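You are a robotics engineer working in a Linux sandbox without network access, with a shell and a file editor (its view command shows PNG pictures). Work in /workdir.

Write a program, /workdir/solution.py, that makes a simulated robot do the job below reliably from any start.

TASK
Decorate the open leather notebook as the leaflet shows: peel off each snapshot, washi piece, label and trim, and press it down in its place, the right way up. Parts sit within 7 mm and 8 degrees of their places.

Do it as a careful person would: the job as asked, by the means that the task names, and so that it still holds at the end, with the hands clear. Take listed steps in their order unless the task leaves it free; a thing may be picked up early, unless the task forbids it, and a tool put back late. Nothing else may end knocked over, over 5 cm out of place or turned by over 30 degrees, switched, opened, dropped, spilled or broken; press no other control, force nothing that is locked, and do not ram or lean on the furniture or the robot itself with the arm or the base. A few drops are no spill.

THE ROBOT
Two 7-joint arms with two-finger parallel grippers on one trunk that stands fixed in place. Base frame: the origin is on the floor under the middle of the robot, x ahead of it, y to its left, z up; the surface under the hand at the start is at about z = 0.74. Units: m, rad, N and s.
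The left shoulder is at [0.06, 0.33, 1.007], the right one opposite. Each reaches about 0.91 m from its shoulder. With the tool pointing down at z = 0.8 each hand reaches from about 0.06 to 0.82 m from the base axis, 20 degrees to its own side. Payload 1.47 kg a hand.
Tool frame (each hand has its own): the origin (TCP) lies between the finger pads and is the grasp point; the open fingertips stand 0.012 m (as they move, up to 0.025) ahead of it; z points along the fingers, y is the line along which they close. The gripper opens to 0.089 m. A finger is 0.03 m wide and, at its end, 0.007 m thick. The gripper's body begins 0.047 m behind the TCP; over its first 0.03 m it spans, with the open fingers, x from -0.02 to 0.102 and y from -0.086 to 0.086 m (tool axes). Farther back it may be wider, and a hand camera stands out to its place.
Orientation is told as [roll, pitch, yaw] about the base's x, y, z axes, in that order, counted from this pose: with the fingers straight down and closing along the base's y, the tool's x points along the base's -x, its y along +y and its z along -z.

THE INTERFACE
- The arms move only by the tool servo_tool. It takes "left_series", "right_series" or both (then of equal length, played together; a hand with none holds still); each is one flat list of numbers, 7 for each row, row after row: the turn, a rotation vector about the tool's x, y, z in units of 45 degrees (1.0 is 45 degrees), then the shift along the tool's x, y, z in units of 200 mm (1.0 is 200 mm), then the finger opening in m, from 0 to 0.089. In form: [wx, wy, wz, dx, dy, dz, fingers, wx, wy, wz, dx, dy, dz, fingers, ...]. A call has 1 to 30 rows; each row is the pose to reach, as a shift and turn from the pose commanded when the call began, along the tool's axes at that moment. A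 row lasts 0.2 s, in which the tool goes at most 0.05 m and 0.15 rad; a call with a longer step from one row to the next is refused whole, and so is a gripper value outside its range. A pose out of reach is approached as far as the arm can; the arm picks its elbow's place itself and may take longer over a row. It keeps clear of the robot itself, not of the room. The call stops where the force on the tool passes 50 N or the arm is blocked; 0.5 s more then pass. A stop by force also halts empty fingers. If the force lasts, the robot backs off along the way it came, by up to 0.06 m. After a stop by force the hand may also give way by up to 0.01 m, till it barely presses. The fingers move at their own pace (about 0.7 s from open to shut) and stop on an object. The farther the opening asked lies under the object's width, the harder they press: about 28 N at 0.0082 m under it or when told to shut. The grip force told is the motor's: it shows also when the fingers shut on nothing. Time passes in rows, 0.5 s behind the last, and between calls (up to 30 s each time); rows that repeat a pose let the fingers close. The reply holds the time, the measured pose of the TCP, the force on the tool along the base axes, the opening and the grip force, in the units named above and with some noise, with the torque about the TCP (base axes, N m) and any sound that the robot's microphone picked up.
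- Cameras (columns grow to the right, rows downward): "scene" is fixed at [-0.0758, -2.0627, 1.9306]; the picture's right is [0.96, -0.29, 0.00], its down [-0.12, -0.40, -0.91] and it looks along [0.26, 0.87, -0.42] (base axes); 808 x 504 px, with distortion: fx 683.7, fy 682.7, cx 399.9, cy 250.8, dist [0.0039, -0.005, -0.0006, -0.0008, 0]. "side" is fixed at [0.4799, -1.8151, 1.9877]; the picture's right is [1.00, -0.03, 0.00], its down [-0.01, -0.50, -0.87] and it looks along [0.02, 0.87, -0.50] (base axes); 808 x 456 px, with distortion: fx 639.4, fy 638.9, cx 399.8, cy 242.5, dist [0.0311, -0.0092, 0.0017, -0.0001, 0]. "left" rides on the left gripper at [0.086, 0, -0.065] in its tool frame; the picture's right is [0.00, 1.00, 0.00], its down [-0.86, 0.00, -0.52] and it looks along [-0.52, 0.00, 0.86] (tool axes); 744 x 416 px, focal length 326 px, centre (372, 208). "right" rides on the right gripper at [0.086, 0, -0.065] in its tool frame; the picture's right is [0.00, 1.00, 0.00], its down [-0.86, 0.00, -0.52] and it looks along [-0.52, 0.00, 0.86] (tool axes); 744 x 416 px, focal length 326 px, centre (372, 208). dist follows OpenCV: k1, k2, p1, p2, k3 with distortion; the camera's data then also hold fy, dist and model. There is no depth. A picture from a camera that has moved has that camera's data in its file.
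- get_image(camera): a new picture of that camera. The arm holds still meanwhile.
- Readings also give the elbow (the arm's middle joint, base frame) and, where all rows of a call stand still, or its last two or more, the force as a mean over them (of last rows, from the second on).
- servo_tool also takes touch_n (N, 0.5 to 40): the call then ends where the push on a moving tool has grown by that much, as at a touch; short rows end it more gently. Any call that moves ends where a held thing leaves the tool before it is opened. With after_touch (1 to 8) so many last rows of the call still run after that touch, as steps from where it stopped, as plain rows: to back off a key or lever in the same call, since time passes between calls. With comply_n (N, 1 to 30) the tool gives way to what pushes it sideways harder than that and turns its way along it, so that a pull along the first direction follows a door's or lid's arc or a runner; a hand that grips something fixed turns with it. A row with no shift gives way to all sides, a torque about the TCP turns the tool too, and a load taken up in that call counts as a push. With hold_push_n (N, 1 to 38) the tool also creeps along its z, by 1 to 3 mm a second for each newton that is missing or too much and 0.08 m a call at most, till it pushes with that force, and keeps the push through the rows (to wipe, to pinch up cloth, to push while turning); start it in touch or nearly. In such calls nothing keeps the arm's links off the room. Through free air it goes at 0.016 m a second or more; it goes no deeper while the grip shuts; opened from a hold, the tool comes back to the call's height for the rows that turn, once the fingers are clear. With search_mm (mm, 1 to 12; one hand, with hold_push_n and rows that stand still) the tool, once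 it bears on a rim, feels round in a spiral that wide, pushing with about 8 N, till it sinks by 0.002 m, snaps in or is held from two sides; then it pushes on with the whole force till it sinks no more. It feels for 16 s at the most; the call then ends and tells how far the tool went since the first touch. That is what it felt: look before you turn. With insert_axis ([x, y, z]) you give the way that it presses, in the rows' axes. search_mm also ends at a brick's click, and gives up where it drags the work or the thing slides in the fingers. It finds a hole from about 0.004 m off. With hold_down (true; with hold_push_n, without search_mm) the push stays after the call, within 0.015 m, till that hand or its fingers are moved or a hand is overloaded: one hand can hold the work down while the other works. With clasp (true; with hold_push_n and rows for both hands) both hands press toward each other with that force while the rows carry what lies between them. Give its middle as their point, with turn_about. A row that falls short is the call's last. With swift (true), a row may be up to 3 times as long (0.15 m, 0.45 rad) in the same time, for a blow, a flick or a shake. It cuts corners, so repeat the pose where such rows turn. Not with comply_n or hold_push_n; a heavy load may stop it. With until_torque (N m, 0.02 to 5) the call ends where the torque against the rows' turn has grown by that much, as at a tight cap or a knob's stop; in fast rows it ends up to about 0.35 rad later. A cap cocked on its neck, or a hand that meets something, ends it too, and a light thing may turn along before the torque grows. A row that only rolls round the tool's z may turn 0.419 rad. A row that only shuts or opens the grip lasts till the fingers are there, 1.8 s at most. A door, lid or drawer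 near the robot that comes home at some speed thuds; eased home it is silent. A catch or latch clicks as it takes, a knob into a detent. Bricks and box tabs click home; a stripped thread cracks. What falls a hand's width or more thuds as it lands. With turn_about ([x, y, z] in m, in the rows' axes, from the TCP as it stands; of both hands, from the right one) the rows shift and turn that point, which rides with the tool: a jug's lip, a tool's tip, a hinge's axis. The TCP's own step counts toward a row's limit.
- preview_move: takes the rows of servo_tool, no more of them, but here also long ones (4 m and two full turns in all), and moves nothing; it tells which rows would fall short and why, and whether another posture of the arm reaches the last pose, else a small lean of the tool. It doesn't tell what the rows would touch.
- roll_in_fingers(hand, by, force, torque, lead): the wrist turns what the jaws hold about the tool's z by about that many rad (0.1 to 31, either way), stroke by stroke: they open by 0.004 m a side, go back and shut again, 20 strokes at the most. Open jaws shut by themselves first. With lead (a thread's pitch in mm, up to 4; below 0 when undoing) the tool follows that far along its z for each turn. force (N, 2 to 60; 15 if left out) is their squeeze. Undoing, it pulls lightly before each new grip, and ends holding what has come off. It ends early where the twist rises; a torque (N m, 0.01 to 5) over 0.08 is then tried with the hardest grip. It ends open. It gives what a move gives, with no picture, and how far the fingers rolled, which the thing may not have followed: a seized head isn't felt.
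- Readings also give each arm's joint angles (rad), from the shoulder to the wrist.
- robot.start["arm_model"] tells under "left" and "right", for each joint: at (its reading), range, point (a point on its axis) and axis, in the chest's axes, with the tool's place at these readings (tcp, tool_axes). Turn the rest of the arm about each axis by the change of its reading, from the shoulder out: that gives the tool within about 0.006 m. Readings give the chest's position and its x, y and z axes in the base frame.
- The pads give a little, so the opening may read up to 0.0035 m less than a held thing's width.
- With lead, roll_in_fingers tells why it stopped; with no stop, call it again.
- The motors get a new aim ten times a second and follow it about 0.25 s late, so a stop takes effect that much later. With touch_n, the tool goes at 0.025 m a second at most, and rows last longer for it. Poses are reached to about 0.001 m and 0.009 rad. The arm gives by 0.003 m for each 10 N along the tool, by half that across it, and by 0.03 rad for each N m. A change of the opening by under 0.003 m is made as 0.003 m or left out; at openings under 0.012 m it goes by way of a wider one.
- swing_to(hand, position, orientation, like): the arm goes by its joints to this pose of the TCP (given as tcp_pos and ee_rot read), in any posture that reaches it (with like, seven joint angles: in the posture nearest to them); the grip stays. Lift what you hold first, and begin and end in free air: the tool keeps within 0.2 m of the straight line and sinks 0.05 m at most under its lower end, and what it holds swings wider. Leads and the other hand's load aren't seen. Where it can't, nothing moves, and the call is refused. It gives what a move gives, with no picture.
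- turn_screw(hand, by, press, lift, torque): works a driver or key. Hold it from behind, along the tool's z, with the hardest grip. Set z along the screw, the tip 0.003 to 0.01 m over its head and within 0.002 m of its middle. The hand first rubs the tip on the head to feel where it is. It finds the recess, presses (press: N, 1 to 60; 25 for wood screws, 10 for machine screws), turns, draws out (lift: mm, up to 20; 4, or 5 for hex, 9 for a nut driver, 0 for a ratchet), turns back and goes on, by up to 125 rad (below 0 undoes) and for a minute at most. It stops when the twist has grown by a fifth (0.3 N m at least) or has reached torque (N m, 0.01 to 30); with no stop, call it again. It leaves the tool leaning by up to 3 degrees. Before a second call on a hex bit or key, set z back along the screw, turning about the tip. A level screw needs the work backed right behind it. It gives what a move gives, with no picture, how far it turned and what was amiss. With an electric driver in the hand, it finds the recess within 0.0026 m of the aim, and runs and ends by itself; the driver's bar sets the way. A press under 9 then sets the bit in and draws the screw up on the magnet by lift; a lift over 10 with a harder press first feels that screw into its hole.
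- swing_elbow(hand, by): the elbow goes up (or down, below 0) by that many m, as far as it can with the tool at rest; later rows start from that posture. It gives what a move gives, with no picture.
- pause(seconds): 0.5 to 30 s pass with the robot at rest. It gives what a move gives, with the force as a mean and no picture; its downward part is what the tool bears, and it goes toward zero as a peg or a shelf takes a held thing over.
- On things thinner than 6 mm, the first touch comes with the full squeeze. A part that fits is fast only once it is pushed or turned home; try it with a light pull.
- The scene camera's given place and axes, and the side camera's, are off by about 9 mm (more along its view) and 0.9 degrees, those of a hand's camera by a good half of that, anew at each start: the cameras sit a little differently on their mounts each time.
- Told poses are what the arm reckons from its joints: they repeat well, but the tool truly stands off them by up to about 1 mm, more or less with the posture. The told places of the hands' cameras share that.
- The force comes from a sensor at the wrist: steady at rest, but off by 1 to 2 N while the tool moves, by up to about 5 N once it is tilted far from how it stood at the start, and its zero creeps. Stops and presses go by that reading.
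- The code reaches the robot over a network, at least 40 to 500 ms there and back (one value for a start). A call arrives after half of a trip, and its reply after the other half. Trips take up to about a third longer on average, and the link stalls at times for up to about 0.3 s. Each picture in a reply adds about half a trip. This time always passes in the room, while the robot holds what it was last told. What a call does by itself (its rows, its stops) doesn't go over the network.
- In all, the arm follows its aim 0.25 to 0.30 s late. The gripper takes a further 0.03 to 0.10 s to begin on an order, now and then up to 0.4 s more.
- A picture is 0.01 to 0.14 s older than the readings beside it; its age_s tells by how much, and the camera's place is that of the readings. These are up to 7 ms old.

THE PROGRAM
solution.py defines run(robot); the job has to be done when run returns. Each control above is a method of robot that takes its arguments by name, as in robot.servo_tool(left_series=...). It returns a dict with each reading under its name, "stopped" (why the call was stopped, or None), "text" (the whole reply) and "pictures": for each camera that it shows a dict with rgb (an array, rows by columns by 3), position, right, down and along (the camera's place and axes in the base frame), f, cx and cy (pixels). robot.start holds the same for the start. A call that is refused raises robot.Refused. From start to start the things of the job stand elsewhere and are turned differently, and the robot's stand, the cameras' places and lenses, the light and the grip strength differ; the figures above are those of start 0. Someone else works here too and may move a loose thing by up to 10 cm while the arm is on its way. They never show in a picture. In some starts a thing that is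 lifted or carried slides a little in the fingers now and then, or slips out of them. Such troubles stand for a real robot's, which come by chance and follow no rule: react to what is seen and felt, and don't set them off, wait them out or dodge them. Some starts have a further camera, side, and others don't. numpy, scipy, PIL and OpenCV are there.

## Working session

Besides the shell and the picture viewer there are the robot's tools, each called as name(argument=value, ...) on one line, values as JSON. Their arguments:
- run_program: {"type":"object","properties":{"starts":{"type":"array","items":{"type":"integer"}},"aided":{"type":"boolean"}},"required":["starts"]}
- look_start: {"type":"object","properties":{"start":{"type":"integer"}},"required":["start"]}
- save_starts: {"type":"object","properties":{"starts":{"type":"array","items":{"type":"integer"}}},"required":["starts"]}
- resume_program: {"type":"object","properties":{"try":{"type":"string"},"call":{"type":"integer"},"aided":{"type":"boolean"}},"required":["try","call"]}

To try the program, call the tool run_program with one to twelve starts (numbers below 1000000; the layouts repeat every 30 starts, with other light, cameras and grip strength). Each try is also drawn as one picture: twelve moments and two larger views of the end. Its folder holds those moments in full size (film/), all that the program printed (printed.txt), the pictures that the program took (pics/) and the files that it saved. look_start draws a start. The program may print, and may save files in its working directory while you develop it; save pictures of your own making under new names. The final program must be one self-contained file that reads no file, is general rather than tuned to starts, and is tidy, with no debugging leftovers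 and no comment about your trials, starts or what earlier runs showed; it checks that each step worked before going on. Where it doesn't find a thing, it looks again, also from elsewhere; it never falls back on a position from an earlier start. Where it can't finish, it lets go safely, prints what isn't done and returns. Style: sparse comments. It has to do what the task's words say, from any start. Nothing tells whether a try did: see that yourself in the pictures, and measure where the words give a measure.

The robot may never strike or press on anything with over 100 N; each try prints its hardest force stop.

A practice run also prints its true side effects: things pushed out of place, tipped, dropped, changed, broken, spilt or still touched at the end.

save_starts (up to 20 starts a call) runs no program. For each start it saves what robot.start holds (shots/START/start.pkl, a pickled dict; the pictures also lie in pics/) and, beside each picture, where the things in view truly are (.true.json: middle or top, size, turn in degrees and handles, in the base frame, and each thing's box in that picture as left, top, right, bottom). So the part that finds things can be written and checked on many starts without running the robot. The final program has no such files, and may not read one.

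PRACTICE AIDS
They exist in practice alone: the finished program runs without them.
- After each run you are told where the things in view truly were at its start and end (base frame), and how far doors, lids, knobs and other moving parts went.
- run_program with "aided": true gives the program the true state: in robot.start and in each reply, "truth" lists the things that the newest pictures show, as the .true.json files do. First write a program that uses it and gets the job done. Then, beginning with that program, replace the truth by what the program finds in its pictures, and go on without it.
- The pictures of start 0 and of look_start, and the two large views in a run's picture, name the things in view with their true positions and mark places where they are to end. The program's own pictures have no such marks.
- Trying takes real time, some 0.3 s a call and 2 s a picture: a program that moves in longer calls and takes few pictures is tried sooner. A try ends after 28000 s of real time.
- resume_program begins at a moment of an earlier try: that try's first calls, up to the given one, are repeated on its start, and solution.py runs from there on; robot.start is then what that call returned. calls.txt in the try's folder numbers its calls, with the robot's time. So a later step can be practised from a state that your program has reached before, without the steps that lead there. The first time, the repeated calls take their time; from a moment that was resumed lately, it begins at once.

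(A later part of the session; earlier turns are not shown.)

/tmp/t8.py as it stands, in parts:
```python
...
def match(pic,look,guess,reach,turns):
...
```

```bash
cd /workdir; cat > tools/log.sh <<'E'
#!/bin/bash
grep -v "press w 0.0 $\|move_trim w [0-9.]* $" /workdir/runs/$1*/printed.txt | sed 's/  */ /g; s/\[ /[/g; s/ \]/]/g; s/from guess/g/' | awk -F'[[s]' -v a=${2:-0} -v b=${3:-9999} '{ if (match($0,/\[[0-9]+s #/)) t=substr($0,RSTART+1,RLENGTH-4)+0; if (t>=a && t<=b) print }' | cut -c1-190
E
chmod +x tools/log.sh; tools/log.sh 062_start33 0 825
```

```text
[3s #4] spot_book True 0.65 [2. -5. 2.] 0.0
[25s #14] spot_book True 0.67 [2. -8. 0.] 0.0
[44s #29] calibrated left [4.5 -0.6 7.7 3.6 0.8 6.5] 559 [540.7 50.2 753.] [0.7 0.2 0.] 0.0
[69s #47] calibrated right [3.1 4.6 3.2 -0.1 4.7 -1.6] 589 [540.7 49.1 753.] [0.7 -0.9 0.] -0.0
 shelved 14 of 14 missing [] max err 2.345417849133561
[75s #51] snow snapshot right (-90, 1, 50, 68)
 [80s #53] pinpoint 0.54 g [-0.5 0.5 0.] -0.5 err [0. -0.7 0.] -0.5 
 [93s #60] peel w 0.3 q [0.4 -0.1 -0.3 2.5 -0.7 0.2 -0.8] 
 [105s #66] flat [0.5 -0.5 0.] 1.0
 [116s #71] lay w 31.7 -6,-2,17 -5,0,16 0,1,4
 [118s #73] onpage [1. 0.5 0.] 0.0 TRUE OFF [0.7 1.8 0.] 0.0
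 [139s #83] onpage [1. 0.5 0.] 0.0 TRUE OFF [1.7 0.8 0.] 0.0
[143s #87] sunset snapshot right (-90, 1, 32, 68)
 [148s #89] pinpoint 0.64 g [-0.5 0. 0.] -0.5 err [0.1 -1.2 0.] -0.5 
 wiggle 3 [0.7 -1. 0.3]
 [162s #96] peel w 0.3 q [0.5 -0.1 -0.1 2.4 -2. 0.4 0.7] 3,1,-10
 [174s #102] flat [2. -0.5 0.] 0.0
 [184s #107] lay w 24.3 -5,-2,12 -8,-3,16 1,1,5
 [185s #109] onpage [1. -0.5 0.] 0.0 TRUE OFF [-0.1 -1. 0.] 0.0
 [205s #117] press w 0.0 -6,-4,14
 [207s #119] onpage [0.5 -0.5 0.] 0.0 TRUE OFF [0.9 -1. 0.] 0.0
[213s #124] meadow snapshot left (90, -1, 32, 68)
 [217s #126] pinpoint 0.58 g [-0. -0.5 0.] 0.5 err [0.8 0.3 0.] 0.5 
 wiggle 3 [-0.6 -1.1 0.3]
 [232s #133] peel w 0.3 q [0.3 -0.1 -0.1 2.4 -2.4 0.2 0.9] 0,-2,-9
 [244s #139] flat [1.5 -1. 0.] 0.0
 [254s #144] lay w 24.3 -8,0,16 -10,1,22 1,-2,6
 [256s #146] onpage [0.5 -0.5 0.] 0.0 TRUE OFF [1.3 -1.4 0.] 0.0
 [276s #154] press w 0.0 -11,4,25
 [278s #156] onpage [0.5 -0.5 0.] 0.0 TRUE OFF [1.3 -1.4 0.] -1.0
[282s #160] lake snapshot left (90, -1, 50, 68)
 [287s #162] pinpoint 0.7 g [0.5 -1.5 0.] -0.5 err [0.4 0.1 0.] -0.5 
 [301s #168] peel w 0.3 q [1.1 0.3 -1.4 2.1 -2.2 -0.5 0.6] 
lake snapshot: it found no way there; nothing moved
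[324s #178] spot_book True 0.68 [0. -1. 0.] 0.0
 shelved 9 of 11 missing ['lake snapshot', 'yellow label'] max err 2.692901538656182
[340s #186] lake snapshot left (90, -1, 50, 68)
 [344s #188] onpage NONE TRUE OFF [-23.4 -14.4 9.] -2.0
lake snapshot: it does not show at its place
[360s #196] spot_book True 0.67 [0. -1. 0.] 0.0
 shelved 10 of 11 missing ['lake snapshot'] max err 3.0519204932135473
[378s #204] lake snapshot left (90, -1, 50, 68)
 [382s #206] onpage NONE TRUE OFF [-23.4 -15.4 8.] -3.0
lake snapshot: it does not show at its place
[390s #212] teal washi left (270, 1, 50, 68)
 [394s #214] pinpoint 0.42 g [-5. -0.6 0.] 0.0 err [-6.5 0.7 0.] 0.0 
teal washi: the left hand does not reach its aim
[420s #226] spot_book True 0.67 [0. -1. 0.] 0.0
 shelved 9 of 10 missing ['yellow label'] max err 5.590323666559614
[436s #234] teal washi left (270, 1, 50, 68)
 [440s #236] pinpoint 0.44 g [-3. 0. 0.] 0.5 err [-3. 0.5 0.] 0.5 
teal washi: the left hand does not reach its aim
[466s #248] spot_book True 0.67 [0. -1. 0.] 0.0
 shelved 10 of 10 missing [] max err 2.236452256789086
[482s #256] teal washi left (270, 1, 50, 68)
 [486s #258] pinpoint 0.43 g [-2.5 0.5 0.] -0.5 err [-2.5 0.3 0.] -0.5 
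teal washi: the left hand does not reach its aim
[497s #267] beige washi left (270, 1, 50, 68)
 [501s #269] pinpoint 0.46 g [-8.5 1. 0.] 0.5 err [-8.5 1. 0.] 0.5 
 STOP 504.9 stopped in row 5 (left hand): the arm was blocked; the commanded pose is now the measured one
beige washi: the left hand was stopped: stopped in row 5 (left hand): the arm was blocked; the commanded pose is now the measured one
 STOP 508.6 stopped in row 4 (left hand): the arm was blocked (forearm on something outside); the commanded pose is now the measured one
Drawing back: the left hand was stopped: stopped in row 4 (left hand): the arm was blocked (forearm on something outside); the commanded pose is now the measured one
 STOP 512.2 stopped in row 3 (left hand): the arm was blocked (forearm on something outside); the commanded pose is now the measured one
beige washi: the left hand was stopped: stopped in row 3 (left hand): the arm was blocked (forearm on something outside); the commanded pose is now the measured one
 STOP 515.7 stopped in row 3 (left hand): the arm was blocked (forearm on something outside); the commanded pose is now the measured one
Drawing back: the left hand was stopped: stopped in row 3 (left hand): the arm was blocked (forearm on something outside); the commanded pose is now the measured one
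 STOP 518.3 stopped in row 2 (left hand): the arm was blocked (forearm on something outside); the commanded pose is now the measured one
beige washi: the left hand was stopped: stopped in row 2 (left hand): the arm was blocked (forearm on something outside); the commanded pose is now the measured one
[527s #282] blue washi right (-90, 1, 50, 68)
 [531s #284] pinpoint 0.64 g [0. 0.5 0.] 0.5 err [0. -0.5 0.] 0.5 
 [544s #290] peel w 0.3 q [0.4 -0.6 0.1 2.8 -0.7 0.4 -0.5] 
 [556s #296] flat [0.5 1. 0.] -1.0
 [566s #301] lay w 32.0 -5,1,8 -8,-2,14 1,0,4
 [568s #303] onpage [3. 0.4 0.] -1.0 TRUE OFF [2.9 0.1 0.] -1.0
 [582s #309] press w 0.0 -3,-3,11
 [583s #311] onpage [3. 0.4 0.] -1.0 TRUE OFF [2.9 0.1 0.] -1.0
[588s #315] red washi right (-90, 1, 50, 68)
 [592s #317] pinpoint 0.56 g [-0.5 0.5 0.] -0.5 err [-0.5 -0.3 0.] -0.5 
 [605s #323] peel w 0.3 q [0.4 -0.5 0.2 2.7 -0.8 0.5 -0.3] -5,-3,9
 [615s #329] flat [1.5 1. 0.] -1.0
 [624s #333] lay w 32.3 0,-2,14 1,-3,11
 [626s #335] onpage [1. 1. 0.] 0.0 TRUE OFF [1.2 1.5 0.] 0.0
 [639s #342] onpage [1. 1. 0.] 0.0 TRUE OFF [1.2 2.5 0.] 0.0
[644s #346] pink label right (-90, 1, 32, 68)
 [648s #348] pinpoint 0.48 g [1. 2. 0.] 0.0 err [0. -0. 0.] 0.0 
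 [661s #354] peel w 0.3 q [0.1 -0. -0.1 2.8 -0. -0.6 -1.6] 
pink label: it found no way there; nothing moved
[683s #364] spot_book True 0.67 [1. -1. 0.] 0.0
 shelved 5 of 6 missing ['pink label'] max err 2.061969615900585
[700s #372] pink label right (-90, 1, 32, 68)
 [702s #374] onpage NONE TRUE OFF [308.2 150.2 66.] 90.0
pink label: it does not show at its place
[721s #382] spot_book True 0.68 [1. -1. 0.] 0.0
 shelved 6 of 6 missing [] max err 7.60356618284449
[739s #390] pink label right (-90, 1, 32, 68)
 [744s #392] pinpoint 0.4 g [7.5 0.5 0.] 0.0 err [-0. -0.8 0.] 0.0 
 [756s #398] peel w 0.3 q [0.2 0. -0.3 2.8 -0. -0.6 -1.6] 
pink label: it found no way there; nothing moved
[772s #407] yellow label left (270, 1, 32, 68)
 [777s #409] pinpoint 0.52 g [4. -1. 0.] 0.5 err [2.5 0. 0.] 0.5 
yellow label: it is not between the fingers
[808s #422] spot_book True 0.67 [1. -1. 0.] 0.0
 shelved 4 of 5 missing ['yellow label'] max err 1.5816822363854086
[824s #430] yellow label left (270, 1, 32, 68)
```

```bash
cd /workdir && wc -l src/*.py && cat src/a_head.py src/b_hand.py src/c_parts.py
```

```text
   33 src/a_head.py
  141 src/b_hand.py
   30 src/c_parts.py
  245 src/d_eyes.py
   65 src/e_sheet.py
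  325 src/f_job.py
  839 total
"""Decorates the open notebook as the leaflet shows, with the hand cameras as eyes."""
from collections import namedtuple

import cv2
import numpy as np
from scipy.ndimage import gaussian_filter1d, label, median_filter
from scipy.optimize import least_squares, linear_sum_assignment
from scipy.spatial.transform import Rotation

UP = np.array([0.0, 0.0, 1.0])
MM = 0.001


class Trouble(Exception):
    pass


def turn(axis, degrees):
    return Rotation.from_euler(axis, degrees, degrees=True).as_matrix()


class Frame(namedtuple("Frame", "origin yaw")):
    """A level frame: its origin in the base frame, and its turn in degrees."""

    def at(self, x=0.0, y=0.0, z=0.0):
        return self.origin + turn("z", self.yaw) @ np.array([x, y, z])

    def moved(self, x=0.0, y=0.0, z=0.0, yaw=0.0):
        return Frame(self.at(x, y, z), self.yaw + yaw)

    def local(self, point):
        return (point - self.origin) @ turn("z", self.yaw)


# ---------------------------------------------------------------- hands

DOWN = np.diag([-1.0, 1.0, -1.0])
CAMERA_PLACE = np.array([0.086, 0.0, -0.065])
CAMERA_AXES = np.array([[0, 1, 0], [-0.857, 0, -0.515], [-0.515, 0, 0.857]]).T
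# Hulls round a finger and its links, from the middle of the fingertip's inner edge.
FINGER = [[(x * MM, y * MM, z * MM) for x, z, out in sections for x in (x, -x) for y in (-2.5, out)]
          for sections in ([(17, 3, 10), (17, -50, 18)], [(20, -35, 22), (24, -70, 48)])]
READY = [0.37, -0.39, 0.0, 2.27, 0.0, 1.26, 0.37]
PARKED = [0.0, -0.24, 0.0, 1.27, 0.0, 2.11, 0.0]


def tip_ahead(width):
    """How far the fingertips stand ahead of the TCP; the fingers swing on links."""
    return np.sqrt(0.055 ** 2 - (width / 2 - 0.009) ** 2) - 0.030


class Pose(namedtuple("Pose", "tcp yaw lean pitch width")):
    """Tool pose: yaw counts on past a full turn, lean tilts the fingers in their closing plane."""

    @property
    def axes(self):
        return turn("xyz", [self.lean, self.pitch, self.yaw]) @ DOWN

    def shifted(self, by):
        return self._replace(tcp=self.tcp + by)


def tips_at(point, yaw, lean=0.0, width=0.0, side=0):
    """The pose with the point between the fingertips or, with side, at the edge of one of them."""
    pose = Pose(point, yaw, lean, 0.0, width)
    return pose.shifted(pose.axes @ (0, side * width / 2, -tip_ahead(width)))


class Hand:
    def __init__(self, robot, name):
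        self.robot, self.name = robot, name
        self.sign = 1 if name == "left" else -1
        self.mount = np.zeros(6)
        self.reply = robot.start
        wound = self.read("joint angles")[6] > 0
        self.pose = Pose(None, 360.0 * self.sign * wound, 0.0, 0.0, min(self.read("grip_width"), 0.089))
        self.resync()

    def read(self, what):
        return np.array(self.reply[f"{self.name}_{what}"], float)

    def resync(self):
        lean, pitch, yaw = np.degrees(self.read("ee_rot"))
        self.pose = Pose(self.read("tcp_pos"), yaw + 360 * round((self.pose.yaw - yaw) / 360), lean, pitch, self.pose.width)

    def tip_height(self):
        return self.read("tcp_pos")[2] + tip_ahead(self.read("grip_width")) * self.pose.axes[2, 2]

    def holds(self):
        return self.read("grip_width") > self.pose.width + 0.15 * MM and self.read("gripper_force") > 5

    def rows(self, poses, step, turn_step):
        rows, last = [], self.pose
        for pose in poses:
            swing = np.linalg.norm(np.subtract(pose[1:4], last[1:4]))
            count = int(max(1, np.ceil(np.linalg.norm(pose.tcp - last.tcp) / step), np.ceil(swing / turn_step)))
            for k in range(1, count + 1):
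                rows.append(Pose(*(a + (b - a) * k / count for a, b in zip(last[:4], pose[:4])), pose.width))
            last = pose
        return rows

    def series(self, rows):
        numbers, axes = [], self.pose.axes
        for row in rows:
            numbers += [*Rotation.from_matrix(axes.T @ row.axes).as_rotvec() / (np.pi / 4),
                        *(row.tcp - self.pose.tcp) @ axes / 0.2, row.width]
        return {f"{self.name}_series": [float(x) for x in numbers]}

    def reaches(self, poses):
        try:
            return "fall short" not in self.robot.preview_move(**self.series(self.rows(poses, 1.0, 80.0)))["text"]
        except self.robot.Refused:
            return False

    def play(self, *poses, step=5 * MM):
        """Goes through the poses; the tool may be held back by what it presses on."""
        rows = self.rows(poses, step, 6.5)
        while rows:
            batch, rows = rows[:30], rows[30:]
            self.servo(**self.series(batch))
            self.pose = batch[-1]

    def move(self, *poses, step=0.035, within=0.015):
        """Goes through free air, and makes up for what the arm missed of the last pose."""
        for _ in range(3):
            self.play(*poses, step=step)
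            self.resync()
            poses, step = poses[-1:], min(step, 0.01)
            twist = np.degrees(Rotation.from_matrix(poses[0].axes @ self.pose.axes.T).magnitude())
            if np.linalg.norm(poses[0].tcp - self.pose.tcp) < within and twist < 1.5 + within / 0.01:
                return
        raise Trouble(f"the {self.name} hand does not reach its aim")

    def servo(self, **order):
        self.reply = self.robot.servo_tool(**order)
        if self.reply["stopped"]:
            self.resync()
            raise Trouble(f"the {self.name} hand was stopped: {self.reply['stopped']}")

    def feel(self, depth, force, step=1.5 * MM):
        """Goes straight down by at most depth. Returns whether it touched something."""
        start, rows = self.pose, self.rows([self.pose.shifted(-depth * UP)], step, 6.5)[:30]
        self.reply = self.robot.servo_tool(**self.series(rows), touch_n=force)
        stopped = self.reply["stopped"]
        if stopped and "as was asked" not in stopped:
            self.resync()
            raise Trouble(f"the {self.name} hand fell short: {stopped}")
        self.pose = start.shifted((self.read("tcp_pos")[2] - start.tcp[2]) * UP) if stopped else rows[-1]
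        return bool(stopped)

    def wiggle(self, degrees):
        rolls = [degrees, degrees, 0, -degrees, -degrees, 0, 0]
        series = [x for roll in rolls for x in (0, 0, roll / 45, 0, 0, 0, self.pose.width)]
        self.servo(**{f"{self.name}_series": series})

    def rise(self, height):
        if self.pose.tcp[2] < height:
            self.play(self.pose.shifted((height - self.pose.tcp[2]) * UP), step=0.035)
            self.resync()

    def swing(self, x, y, z, joints):
        """Goes into a known posture: on straight paths alone, the arm winds itself up by and by."""
        place = [x, y * self.sign, z]
        if np.linalg.norm(self.pose.tcp - place) > 0.01:
            self.rise(0.93)
            self.reply = self.robot.swing_to(hand=self.name, position=place, orientation=[0, 0, np.pi], like=joints)
            self.pose = self.pose._replace(yaw=180.0 * self.sign)
            self.resync()

    def get_ready(self):
        self.swing(0.40, 0.20, 1.02, READY)

    def park(self):
        self.swing(0.37, 0.33, 1.30, PARKED)


# ---------------------------------------------------------------- the kit and the leaflet's plan

TRIM = 5 * MM          # thickness of the trims
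SHELF_HALF = (32.5 * MM, 135 * MM)
SHELVES = [(x * MM, y * MM, z * MM) for x, z in [(-78.5, 34), (72.5, 66)] for y in (280, -280)]

Part = namedtuple("Part", "name shape colour length width x y turn")
PLAN = [Part(name, shape, colour, *(v * MM for v in figures), turned) for name, shape, colour, *figures, turned in [
    ("snow snapshot", "paper", (160, 168, 175), 76, 58, -23.7, -67.8, 0),
    ("sunset snapshot", "paper", (135, 88, 82), 56, 78, 67.1, -55.0, 0),
    ("meadow snapshot", "paper", (135, 160, 130), 56, 78, -41.3, 55.4, 0),
    ("lake snapshot", "paper", (65, 72, 92), 80, 60, 57.4, 62.4, 0),
    ("teal washi", "paper", (183, 188, 184), 80, 16, 26.8, -54.7, -90),
    ("beige washi", "paper", (196, 175, 125), 80, 16, 2.4, 58.3, -90),
    ("blue washi", "paper", (70, 78, 125), 80, 16, 58.1, 16.9, 0),
    ("red washi", "paper", (210, 125, 115), 80, 16, -71.5, -59.8, -90),
    ("pink label", "paper", (215, 145, 168), 50, 18, -93.2, -72.8, -90),
    ("yellow label", "paper", (215, 165, 50), 50, 18, -86.1, 73.2, -90),
    ("wax seal", "disc", (160, 60, 62), 25, 25, -86.4, 25.7, 0),
    ("gold star", "star", (205, 165, 65), 26, 27, -43.4, -19.6, 0),
    ("purple heart", "heart", (155, 110, 178), 23, 26, -4.4, -19.5, 0),
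    ("mint button", "disc", (115, 185, 168), 22, 22, -91.6, -24.3, 0),
]]


def overhang(part):
    """How far a part stands out over the front of its shelf."""
    return 22 * MM if part.shape == "paper" else 4 * MM
```

```bash
cd /workdir && cat src/e_sheet.py src/f_job.py
```

```text
# ---------------------------------------------------------------- handling paper

BITE = 9 * MM          # how far the lower finger goes under a tab
GRIP = 9.5 * MM        # how much of the tab then lies between the shut fingers
SLOT = 4 * MM          # an opening that holds a flap so lightly that it can slide
UPRIGHT = 97

# yaw: of the tool, from the part; side: which finger is the lower one; pick, lay: the fingers' dip in degrees
Grasp = namedtuple("Grasp", "hand yaw side pick lay")


class Sheet:
    """Tool poses for a paper part at a frame. The third with the tab is a flap that folds up at a hinge."""

    def __init__(self, part, frame, grasp):
        self.flap = part.length / 3
        self.hinge = frame.moved(self.flap - part.length / 2)
        self.yaw, self.side = frame.yaw + grasp.yaw, grasp.side

    def pose(self, x, z, dip, width=0.0):
        return tips_at(self.hinge.at(x, 0, z), self.yaw, (90 - dip) * self.side, width, self.side)

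    def under(self, raised, dip, width, bite=BITE, slack=0.5 * MM):
        """The lower finger under the end of the flap, which is raised by so many degrees."""
        t, d = np.radians([raised, dip])
        return self.pose(-self.flap * np.cos(t) + bite * np.cos(d) - slack * np.sin(d),
                         self.flap * np.sin(t) - bite * np.sin(d) - slack * np.cos(d), dip, width)

    def scoop(self, dip):
        """Slides a finger under the tab, raises the flap to the fingers' dip and shuts on it."""
        gap = max(16 * MM, 3 * MM + (BITE * np.sin(np.radians(dip)) + 1.5 * MM) / np.cos(np.radians(dip)))
        widths = [gap, *np.arange(gap, 0.02, -0.008)[1:]]
        raised = [dip - np.degrees(np.arcsin(min(width / 2 / self.flap, 1))) for width in widths]
        way = [self.under(0, dip, gap, bite, 3 * MM) for bite in (-10 * MM, BITE)]
        way += [self.under(share * raised[0], dip, gap) for share in (0, 0.5)]
        way += [self.under(angle, dip, width) for angle, width in zip(raised, widths)]
        return way + [way[-1]._replace(width=width) for width in (0.012, 0.0, 0.0)]

    def unroll(self, dip):
        """From hanging with its far end on the surface to lying flat but for the flap."""
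        d, rest, free = np.radians(dip), 2 * self.flap, self.flap - GRIP
        x0, z0, bow = rest * (1 - np.cos(d)), rest * np.sin(d), rest * d / 3
        return [self.pose(x - free * np.cos(d), z + free * np.sin(d), dip)
                for x, z in [(x0, z0), (0.55 * x0, 0.85 * z0), (0.3 * bow * d, bow), (0, 0)]]

    def stand_up(self, dip):
        """Folds the flap upright, then eases the grip."""
        free = self.flap - GRIP
        way = [self.pose(-free * np.cos(d), free * np.sin(d), np.degrees(d)) for d in np.radians(np.linspace(dip, UPRIGHT, 4)[1:])]
        return way + [way[-1]._replace(width=SLOT)]

    def astride(self, z, width):
        """The fingers on both sides of the upright flap, the front one over the hinge."""
        return tips_at(self.hinge.at(z=z), self.yaw, (90 - UPRIGHT) * self.side, width, -self.side)

    def pin(self, depth):
        """The fingers slide down the flap and press on the part."""
        return [self.astride(-depth, 0.0)._replace(width=SLOT)] * 3

    def spread(self, depth):
        """The front finger stays while the other lets the flap down; the arm lags the fingers by a row."""
        widths = np.linspace(SLOT, self.flap + 6 * MM, 5)
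        return [self.astride(-depth, ahead)._replace(width=width) for ahead, width in zip([*widths[1:], widths[-1]], widths)]


# ---------------------------------------------------------------- the job

WORKSPACE = Frame(np.array([0.50, 0.0, 0.755]), 0.0)
SURVEY_SPOTS = [(0.38, 0.22), (0.30, 0.33), (0.48, 0.20)]
PRESS = 19.0


def view(frame, grasp, width=0.06):
    return tips_at(frame.at(z=0.09), frame.yaw + grasp.yaw, 10 * grasp.side, width)


class Job:
    def __init__(self, robot):
        self.robot = robot
        self.hands = [Hand(robot, "left"), Hand(robot, "right")]
        self.book = WORKSPACE
        self.shelved, self.portraits = {}, {}
        self.depth = 8 * MM

    def target(self, part):
        return self.book.moved(part.x, part.y, yaw=part.turn)

    def sits(self, part, frame, shift=7 * MM, degrees=8):
        target = self.target(part)
        return np.linalg.norm(target.local(frame.origin)) <= shift and abs(frame.yaw - target.yaw) <= degrees

    def make_room(self, hand):
        for other in self.hands:
            if other is not hand:
                other.park()

    # ------------------------------------------------------------ looking

    def look(self, hand):
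        data = self.robot.get_image(camera=hand.name)["pictures"][hand.name]
        return Picture(hand, data, float(hand.read("grip_width")))

    def overlook(self, hands, x, y, spread):
        """Pictures from high up, with the hands to both sides of a spot."""
        for hand in hands:
            spot = np.array([x, y + spread * hand.sign, self.book.origin[2] + 0.39])
            hand.rise(self.book.origin[2] + 0.2)
            hand.move(Pose(spot, 360 * int(hand.pose.yaw / 340), 0.0, 0.0, hand.pose.width), step=0.045, within=0.1)
        return [self.look(hand) for hand in hands]

    def spot_book(self, pictures):
        guess = Frame(np.r_[WORKSPACE.origin[:2], self.book.origin[2]], 0.0)
        match = max((search([picture], BOOK_OUTLINE, guess, (0.22, 0.32), around(36, 3), 3 * MM, bright=True)
                     for picture in pictures), key=lambda m: m.score)
        if match.score > BOOK_SEEN:
            self.book = match.frame
        return match.score > BOOK_SEEN

    def find_book(self, hands):
        if not any(self.spot_book(self.overlook(hands, x, 0, spread)) for x, spread in SURVEY_SPOTS):
            raise Trouble("the notebook is not to be seen")

    def view_shelves(self, count):
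        self.find_book(self.hands)
        return self.overlook(self.hands, *self.book.at(-0.10 - 0.03 * count)[:2], 0.25 + 0.03 * count)

    def rough_book(self, picture, reach):
        return search([picture], BOOK_OUTLINE, self.book, reach, around(4, 1), 1.5 * MM, bright=True).frame

    def track_book(self, picture):
        """Follows the notebook, which lies loose. Returns whether it showed where it was expected."""
        match = fit_pages([picture], [self.book])
        if match.score < RIM_SEEN or np.linalg.norm(match.frame.origin - self.book.origin) > 1.5 * MM:
            match = max(match, fit_pages([picture], [self.rough_book(picture, 0.015)]), key=lambda m: m.score)
        if match.score >= RIM_SEEN:
            self.book = match.frame
        return match.score >= RIM_SEEN

    def hover(self, hand, part, pose_over):
        """Goes to a pose over the part's place, and looks where the notebook lies now."""
        for _ in range(3):
            hand.move(pose_over(self.target(part)))
            picture = self.look(hand)
            if self.track_book(picture):
                return picture
            self.find_book([hand])
        raise Trouble("the notebook is not where it was seen")

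    def touch_page(self, hand):
        hand.move(tips_at(self.book.at(0, 0.03 * hand.sign, 0.04), 90 * hand.sign))
        if not hand.feel(0.08, 3, 4 * MM):
            raise Trouble("the page is not to be felt")
        hand.move(hand.pose.shifted(5 * MM * UP))
        hand.feel(0.012, 4)
        self.book = Frame(np.r_[self.book.origin[:2], hand.tip_height()], self.book.yaw)
        hand.rise(hand.pose.tcp[2] + 0.03)

    def calibrate(self, overview):
        """Learns how the camera sits on its mount, from views of the notebook all round."""
        hand, pictures = overview.hand, [overview]
        for yaw, lean in [(90, 20), (90, -20), (180, 0), (270, 20), (270, -20)]:
            for back in (0.0, 0.04, 0.08):
                aim = self.book.at(-back, back * hand.sign / 2)
                pose = tips_at(aim, self.book.yaw + yaw * hand.sign, lean, 0.089)
                pose = pose.shifted(0.02 * pose.axes[:, 0] - 0.11 * pose.axes[:, 2])
                if hand.reaches([pose]):
                    hand.move(pose, within=0.03)
                    pictures.append(self.look(hand))
                    break
        match = fit_pages(pictures, [self.rough_book(picture, 0.025) for picture in pictures], calibrate=True)
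        if len(pictures) < 3 or match.score < 3 * RIM_SEEN * len(pictures):
            raise Trouble(f"the {hand.name} camera's views of the notebook do not agree")
        self.book = match.frame

    def prepare(self, count):
        overviews = self.view_shelves(count)
        for overview in overviews:
            self.make_room(overview.hand)
            if overview is overviews[0]:
                self.touch_page(overview.hand)
                self.spot_book(overviews)
            self.calibrate(overview)
        self.shelved = sort_out(overviews, self.book, PLAN)
        return True

    def find(self, part, count):
        """Roughly where the part lies: on a shelf, or else near its place."""
        if count or part not in self.shelved:
            overviews = self.view_shelves(count + 1)
            self.shelved = sort_out(overviews, self.book, PLAN[PLAN.index(part):])
        return self.shelved.get(part, self.target(part))

    # ------------------------------------------------------------ choosing a grasp

    def routes(self, part, source, grasp):
        """The outermost poses that the hand has to reach to take a part, and to put it on."""
        def pose(frame, x, y, z, dip=90, yaw=0):
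            return tips_at(frame.at(x, y, z), frame.yaw + grasp.yaw + yaw, (90 - dip) * grasp.side)

        target, end, side = self.target(part), part.length / 2, max(0, part.width / 2 - 15 * MM)
        if part.shape != "paper":
            return [[pose(frame, 0, 0, z, yaw=yaw) for frame in (source, target) for z, yaw in [(0.1, 0), (-0.005, 5), (0.1, -5)]]]
        return [[view(source, grasp, 0), pose(source, -end - 0.012, 0, 0.04, grasp.pick),
                 pose(source, -end - 0.008, 0, -0.01, grasp.pick, 4), pose(source, 0.04 - end, 0, 0.08, grasp.pick, -4),
                 pose(source, 0.04 - end, 0, 0.15, grasp.pick)],
                [pose(target, end - 0.03, 0, 0.15, grasp.lay), pose(target, end - 0.03, 0, 0.06, grasp.lay, 4),
                 pose(target, 0.01 - end, 0, 0, grasp.lay, -4), pose(target, 0.015 - end, 0, 0, 100), view(target, grasp, 0),
                 *(pose(target, x, y, 0) for x, y in [(-end, side), (end, side), (end, -side), (-end, -side)])]]

    def grasps(self, part, hand):
        """The ways to take a part, the best first: a low dip, and little turning of the wrist."""
        if part.shape != "paper":
            return [Grasp(hand, yaw * hand.sign, 0, 90, 90) for yaw in (180, 0, 360, -180)]
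        first = 1 if part.turn else -hand.sign
        return [Grasp(hand, 180 * hand.sign + 90 * side, side, dip, max(dip, 68))
                for dip in ([32, 40, 48, 56] if part.length < 0.06 else [50, 58, 68, 76]) for side in (first, -first)]

    def choose(self, part, source):
        for hand in sorted(self.hands, key=lambda h: -h.sign * self.book.local(source.origin)[1]):
            self.make_room(hand)
            hand.get_ready()
            for grasp in self.grasps(part, hand):
                if all(hand.reaches(route) for route in self.routes(part, source, grasp)):
                    return grasp
        raise Trouble("it is out of reach")

    # ------------------------------------------------------------ paper parts

    def peel(self, part, grasp, source):
        hand, sheet = grasp.hand, Sheet(part, source, grasp)
        start, *scoop = sheet.scoop(grasp.pick)
        hand.move(start.shifted(0.03 * UP))
        hand.move(start, step=0.015, within=1.5 * MM)
        unloaded = hand.read("force")
        hand.play(*scoop)
        hand.play(hand.pose.shifted(source.at(1.5 * MM, 0, 5 * MM) - source.origin), step=3 * MM)
        for degrees in (3, 4, 5, 7):
            if np.linalg.norm(hand.read("force") - unloaded) > 1.8:
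                hand.wiggle(degrees)
        flat, *lifting = sheet.unroll(grasp.pick)[::-1]
        hand.play(*(pose.shifted(hand.pose.tcp - flat.tcp) for pose in lifting), step=6 * MM)
        hand.rise(self.book.origin[2] + 0.14 + part.length)
        if not hand.holds():
            raise Trouble("it is not between the fingers")

    def lay(self, part, grasp):
        hand = grasp.hand
        hand.get_ready()
        self.hover(hand, part, lambda target: Sheet(part, target, grasp).unroll(grasp.lay)[0].shifted(0.085 * UP))
        aim, flat = self.target(part), self.portraits[part].copy()
        flat[:len(flat) // 3 + 7] = 0
        for last in (False, False, True):
            sheet = Sheet(part, aim, grasp)
            way = sheet.unroll(grasp.lay)
            hand.move(way[0].shifted(0.01 * UP), step=0.02, within=2 * MM)
            hand.play(*way, step=6 * MM)
            picture = self.look(hand)
            self.track_book(picture)
            frame = recognise(picture, flat, self.target(part))
            if last or frame is None or self.sits(part, frame, 2.5 * MM, 3):
                break
            hand.play(*way[-2::-1], way[0].shifted(0.01 * UP), step=6 * MM)
            aim = self.target(part).moved(*frame.local(aim.origin), yaw=aim.yaw - frame.yaw)
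        self.release(hand, sheet, grasp.lay)

    def release(self, hand, sheet, dip):
        """Pins the part before letting go, or the springy flap would push it away."""
        hand.play(*sheet.stand_up(dip))
        unloaded = hand.read("force")[2]
        for depth in 0.6 * self.depth + np.arange(3) * 4 * MM:
            hand.play(*sheet.pin(depth))
            if hand.tip_height() < self.book.origin[2] + 1.5 * MM or hand.read("force")[2] - unloaded > PRESS:
                break
        hand.play(*sheet.spread(0.5 * self.depth))
        hand.play(hand.pose.shifted(0.02 * UP), step=7 * MM)
        hand.resync()

    # ------------------------------------------------------------ trims

    def move_trim(self, part, grasp, source):
        hand = grasp.hand

        def over(frame, height, width):
            return tips_at(frame.at(z=height), frame.yaw + grasp.yaw, 0, width)

        hand.move(over(source, 0.012, part.width + 0.014), within=1.5 * MM)
        hand.play(over(source, 1.2 * MM, part.width + 0.014), step=4 * MM)
        hand.play(*(hand.pose._replace(width=part.width - squeeze) for squeeze in (2 * MM, 8 * MM)))
        hand.play(hand.pose.shifted(5 * MM * UP))
        hand.rise(self.book.origin[2] + 0.14)
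        if hand.read("grip_width") < part.width - 5 * MM:
            raise Trouble("it is not between the fingers")
        shut = hand.pose.width
        self.hover(hand, part, lambda target: over(target, 0.10, shut))
        target = self.target(part)
        hand.move(over(target, 0.012, shut), within=1.5 * MM)
        hand.play(over(target, 1.2 * MM, shut), step=4 * MM)
        hand.play(hand.pose._replace(width=part.width + 8 * MM))
        hand.move(hand.pose.shifted(0.012 * UP), step=5 * MM)
        return self.inspect(part, grasp)

    # ------------------------------------------------------------ every part

    def inspect(self, part, grasp):
        picture = self.hover(grasp.hand, part, lambda target: view(target, grasp))
        if part in self.portraits:
            frame = recognise(picture, self.portraits[part], self.target(part))
        else:
            frame = pinpoint(picture, part, self.target(part))
        if frame is None:
            raise Trouble("it does not show at its place")
        return frame

    def press(self, part, grasp, frame):
        hand, paper = grasp.hand, part.shape == "paper"
        side = part.width / 2 - 15 * MM
        rows = [side, -side] if side > 3 * MM else [0]
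        spots = [(x * part.length / 3, y) for k, x in enumerate([0, 1, -1] if paper else [0]) for y in rows[::(-1) ** k]]

        def over(spot, height):
            return tips_at(frame.at(*spot, height + TRIM * (not paper)), frame.yaw + grasp.yaw)

        hand.move(over(spots[0], 0.012), within=2 * MM)
        unloaded, last = hand.read("force")[2], spots[0]
        for spot in spots:
            for _ in range(3):
                hand.play(*[over(last, 6 * MM)] * 2, over(spot, 6 * MM), *[over(spot, -self.depth)] * 3, step=0.012)
                force, last = hand.read("force")[2] - unloaded, spot
                self.depth = np.clip(self.depth + (PRESS - force) * 0.3 * MM, 3 * MM, 14 * MM)
                if force > 0.7 * PRESS:
                    break
            else:
                raise Trouble("it could not be pressed down firmly")
        hand.move(hand.pose.shifted(0.025 * UP))

    def stick(self, part, guess):
        grasp, paper = self.choose(part, guess), part.shape == "paper"
        if not paper or guess.origin[2] > self.book.origin[2] + 0.02:
            grasp.hand.move(view(guess, grasp))
            picture = self.look(grasp.hand)
            frame = pinpoint(picture, part, guess)
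            if frame is None:
                raise Trouble("it is not where it was seen")
            if paper:
                self.portraits[part] = portray(picture, part, frame)
                self.peel(part, grasp, frame)
                self.lay(part, grasp)
        if paper:
            frame = self.inspect(part, grasp)
        for _ in range(3):
            if not paper and not self.sits(part, frame, 3 * MM, 4.5):
                frame = self.move_trim(part, grasp, frame)
        self.press(part, grasp, frame)
        return self.sits(part, self.inspect(part, grasp))

    def let_go(self):
        """Sets down what a hand may still hold, and draws the hands back."""
        for hand in self.hands:
            try:
                hand.resync()
                if hand.pose.tcp[2] < 1.25:
                    if hand.holds():
                        hand.feel(hand.pose.tcp[2] - self.book.origin[2], 3, 8 * MM)
                    hand.play(hand.pose._replace(width=min(float(hand.read("grip_width")) + 0.03, 0.089)))
                    hand.move(hand.pose.shifted(-0.03 * hand.pose.axes[:, 2]), step=0.01, within=0.03)
                    hand.rise(0.95)
            except (Trouble, self.robot.Refused) as trouble:
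                print(f"Drawing back: {trouble}")

    def attempt(self, name, step, tries):
        for count in range(tries):
            try:
                return step(count)
            except (Trouble, self.robot.Refused) as trouble:
                print(f"{name}: {trouble}")
                self.let_go()
        return False


def run(robot):
    job = Job(robot)
    left = [part.name for part in PLAN]
    if job.attempt("Getting ready", job.prepare, 2):
        left = [part.name for part in PLAN
                if not job.attempt(part.name, lambda count: job.stick(part, job.find(part, count)), 3)]
    for hand in job.hands:
        job.attempt("Parking", lambda _: hand.park(), 2)
    print(f"Not done: {', '.join(left)}" if left else "All parts are pressed down in their places.")
```

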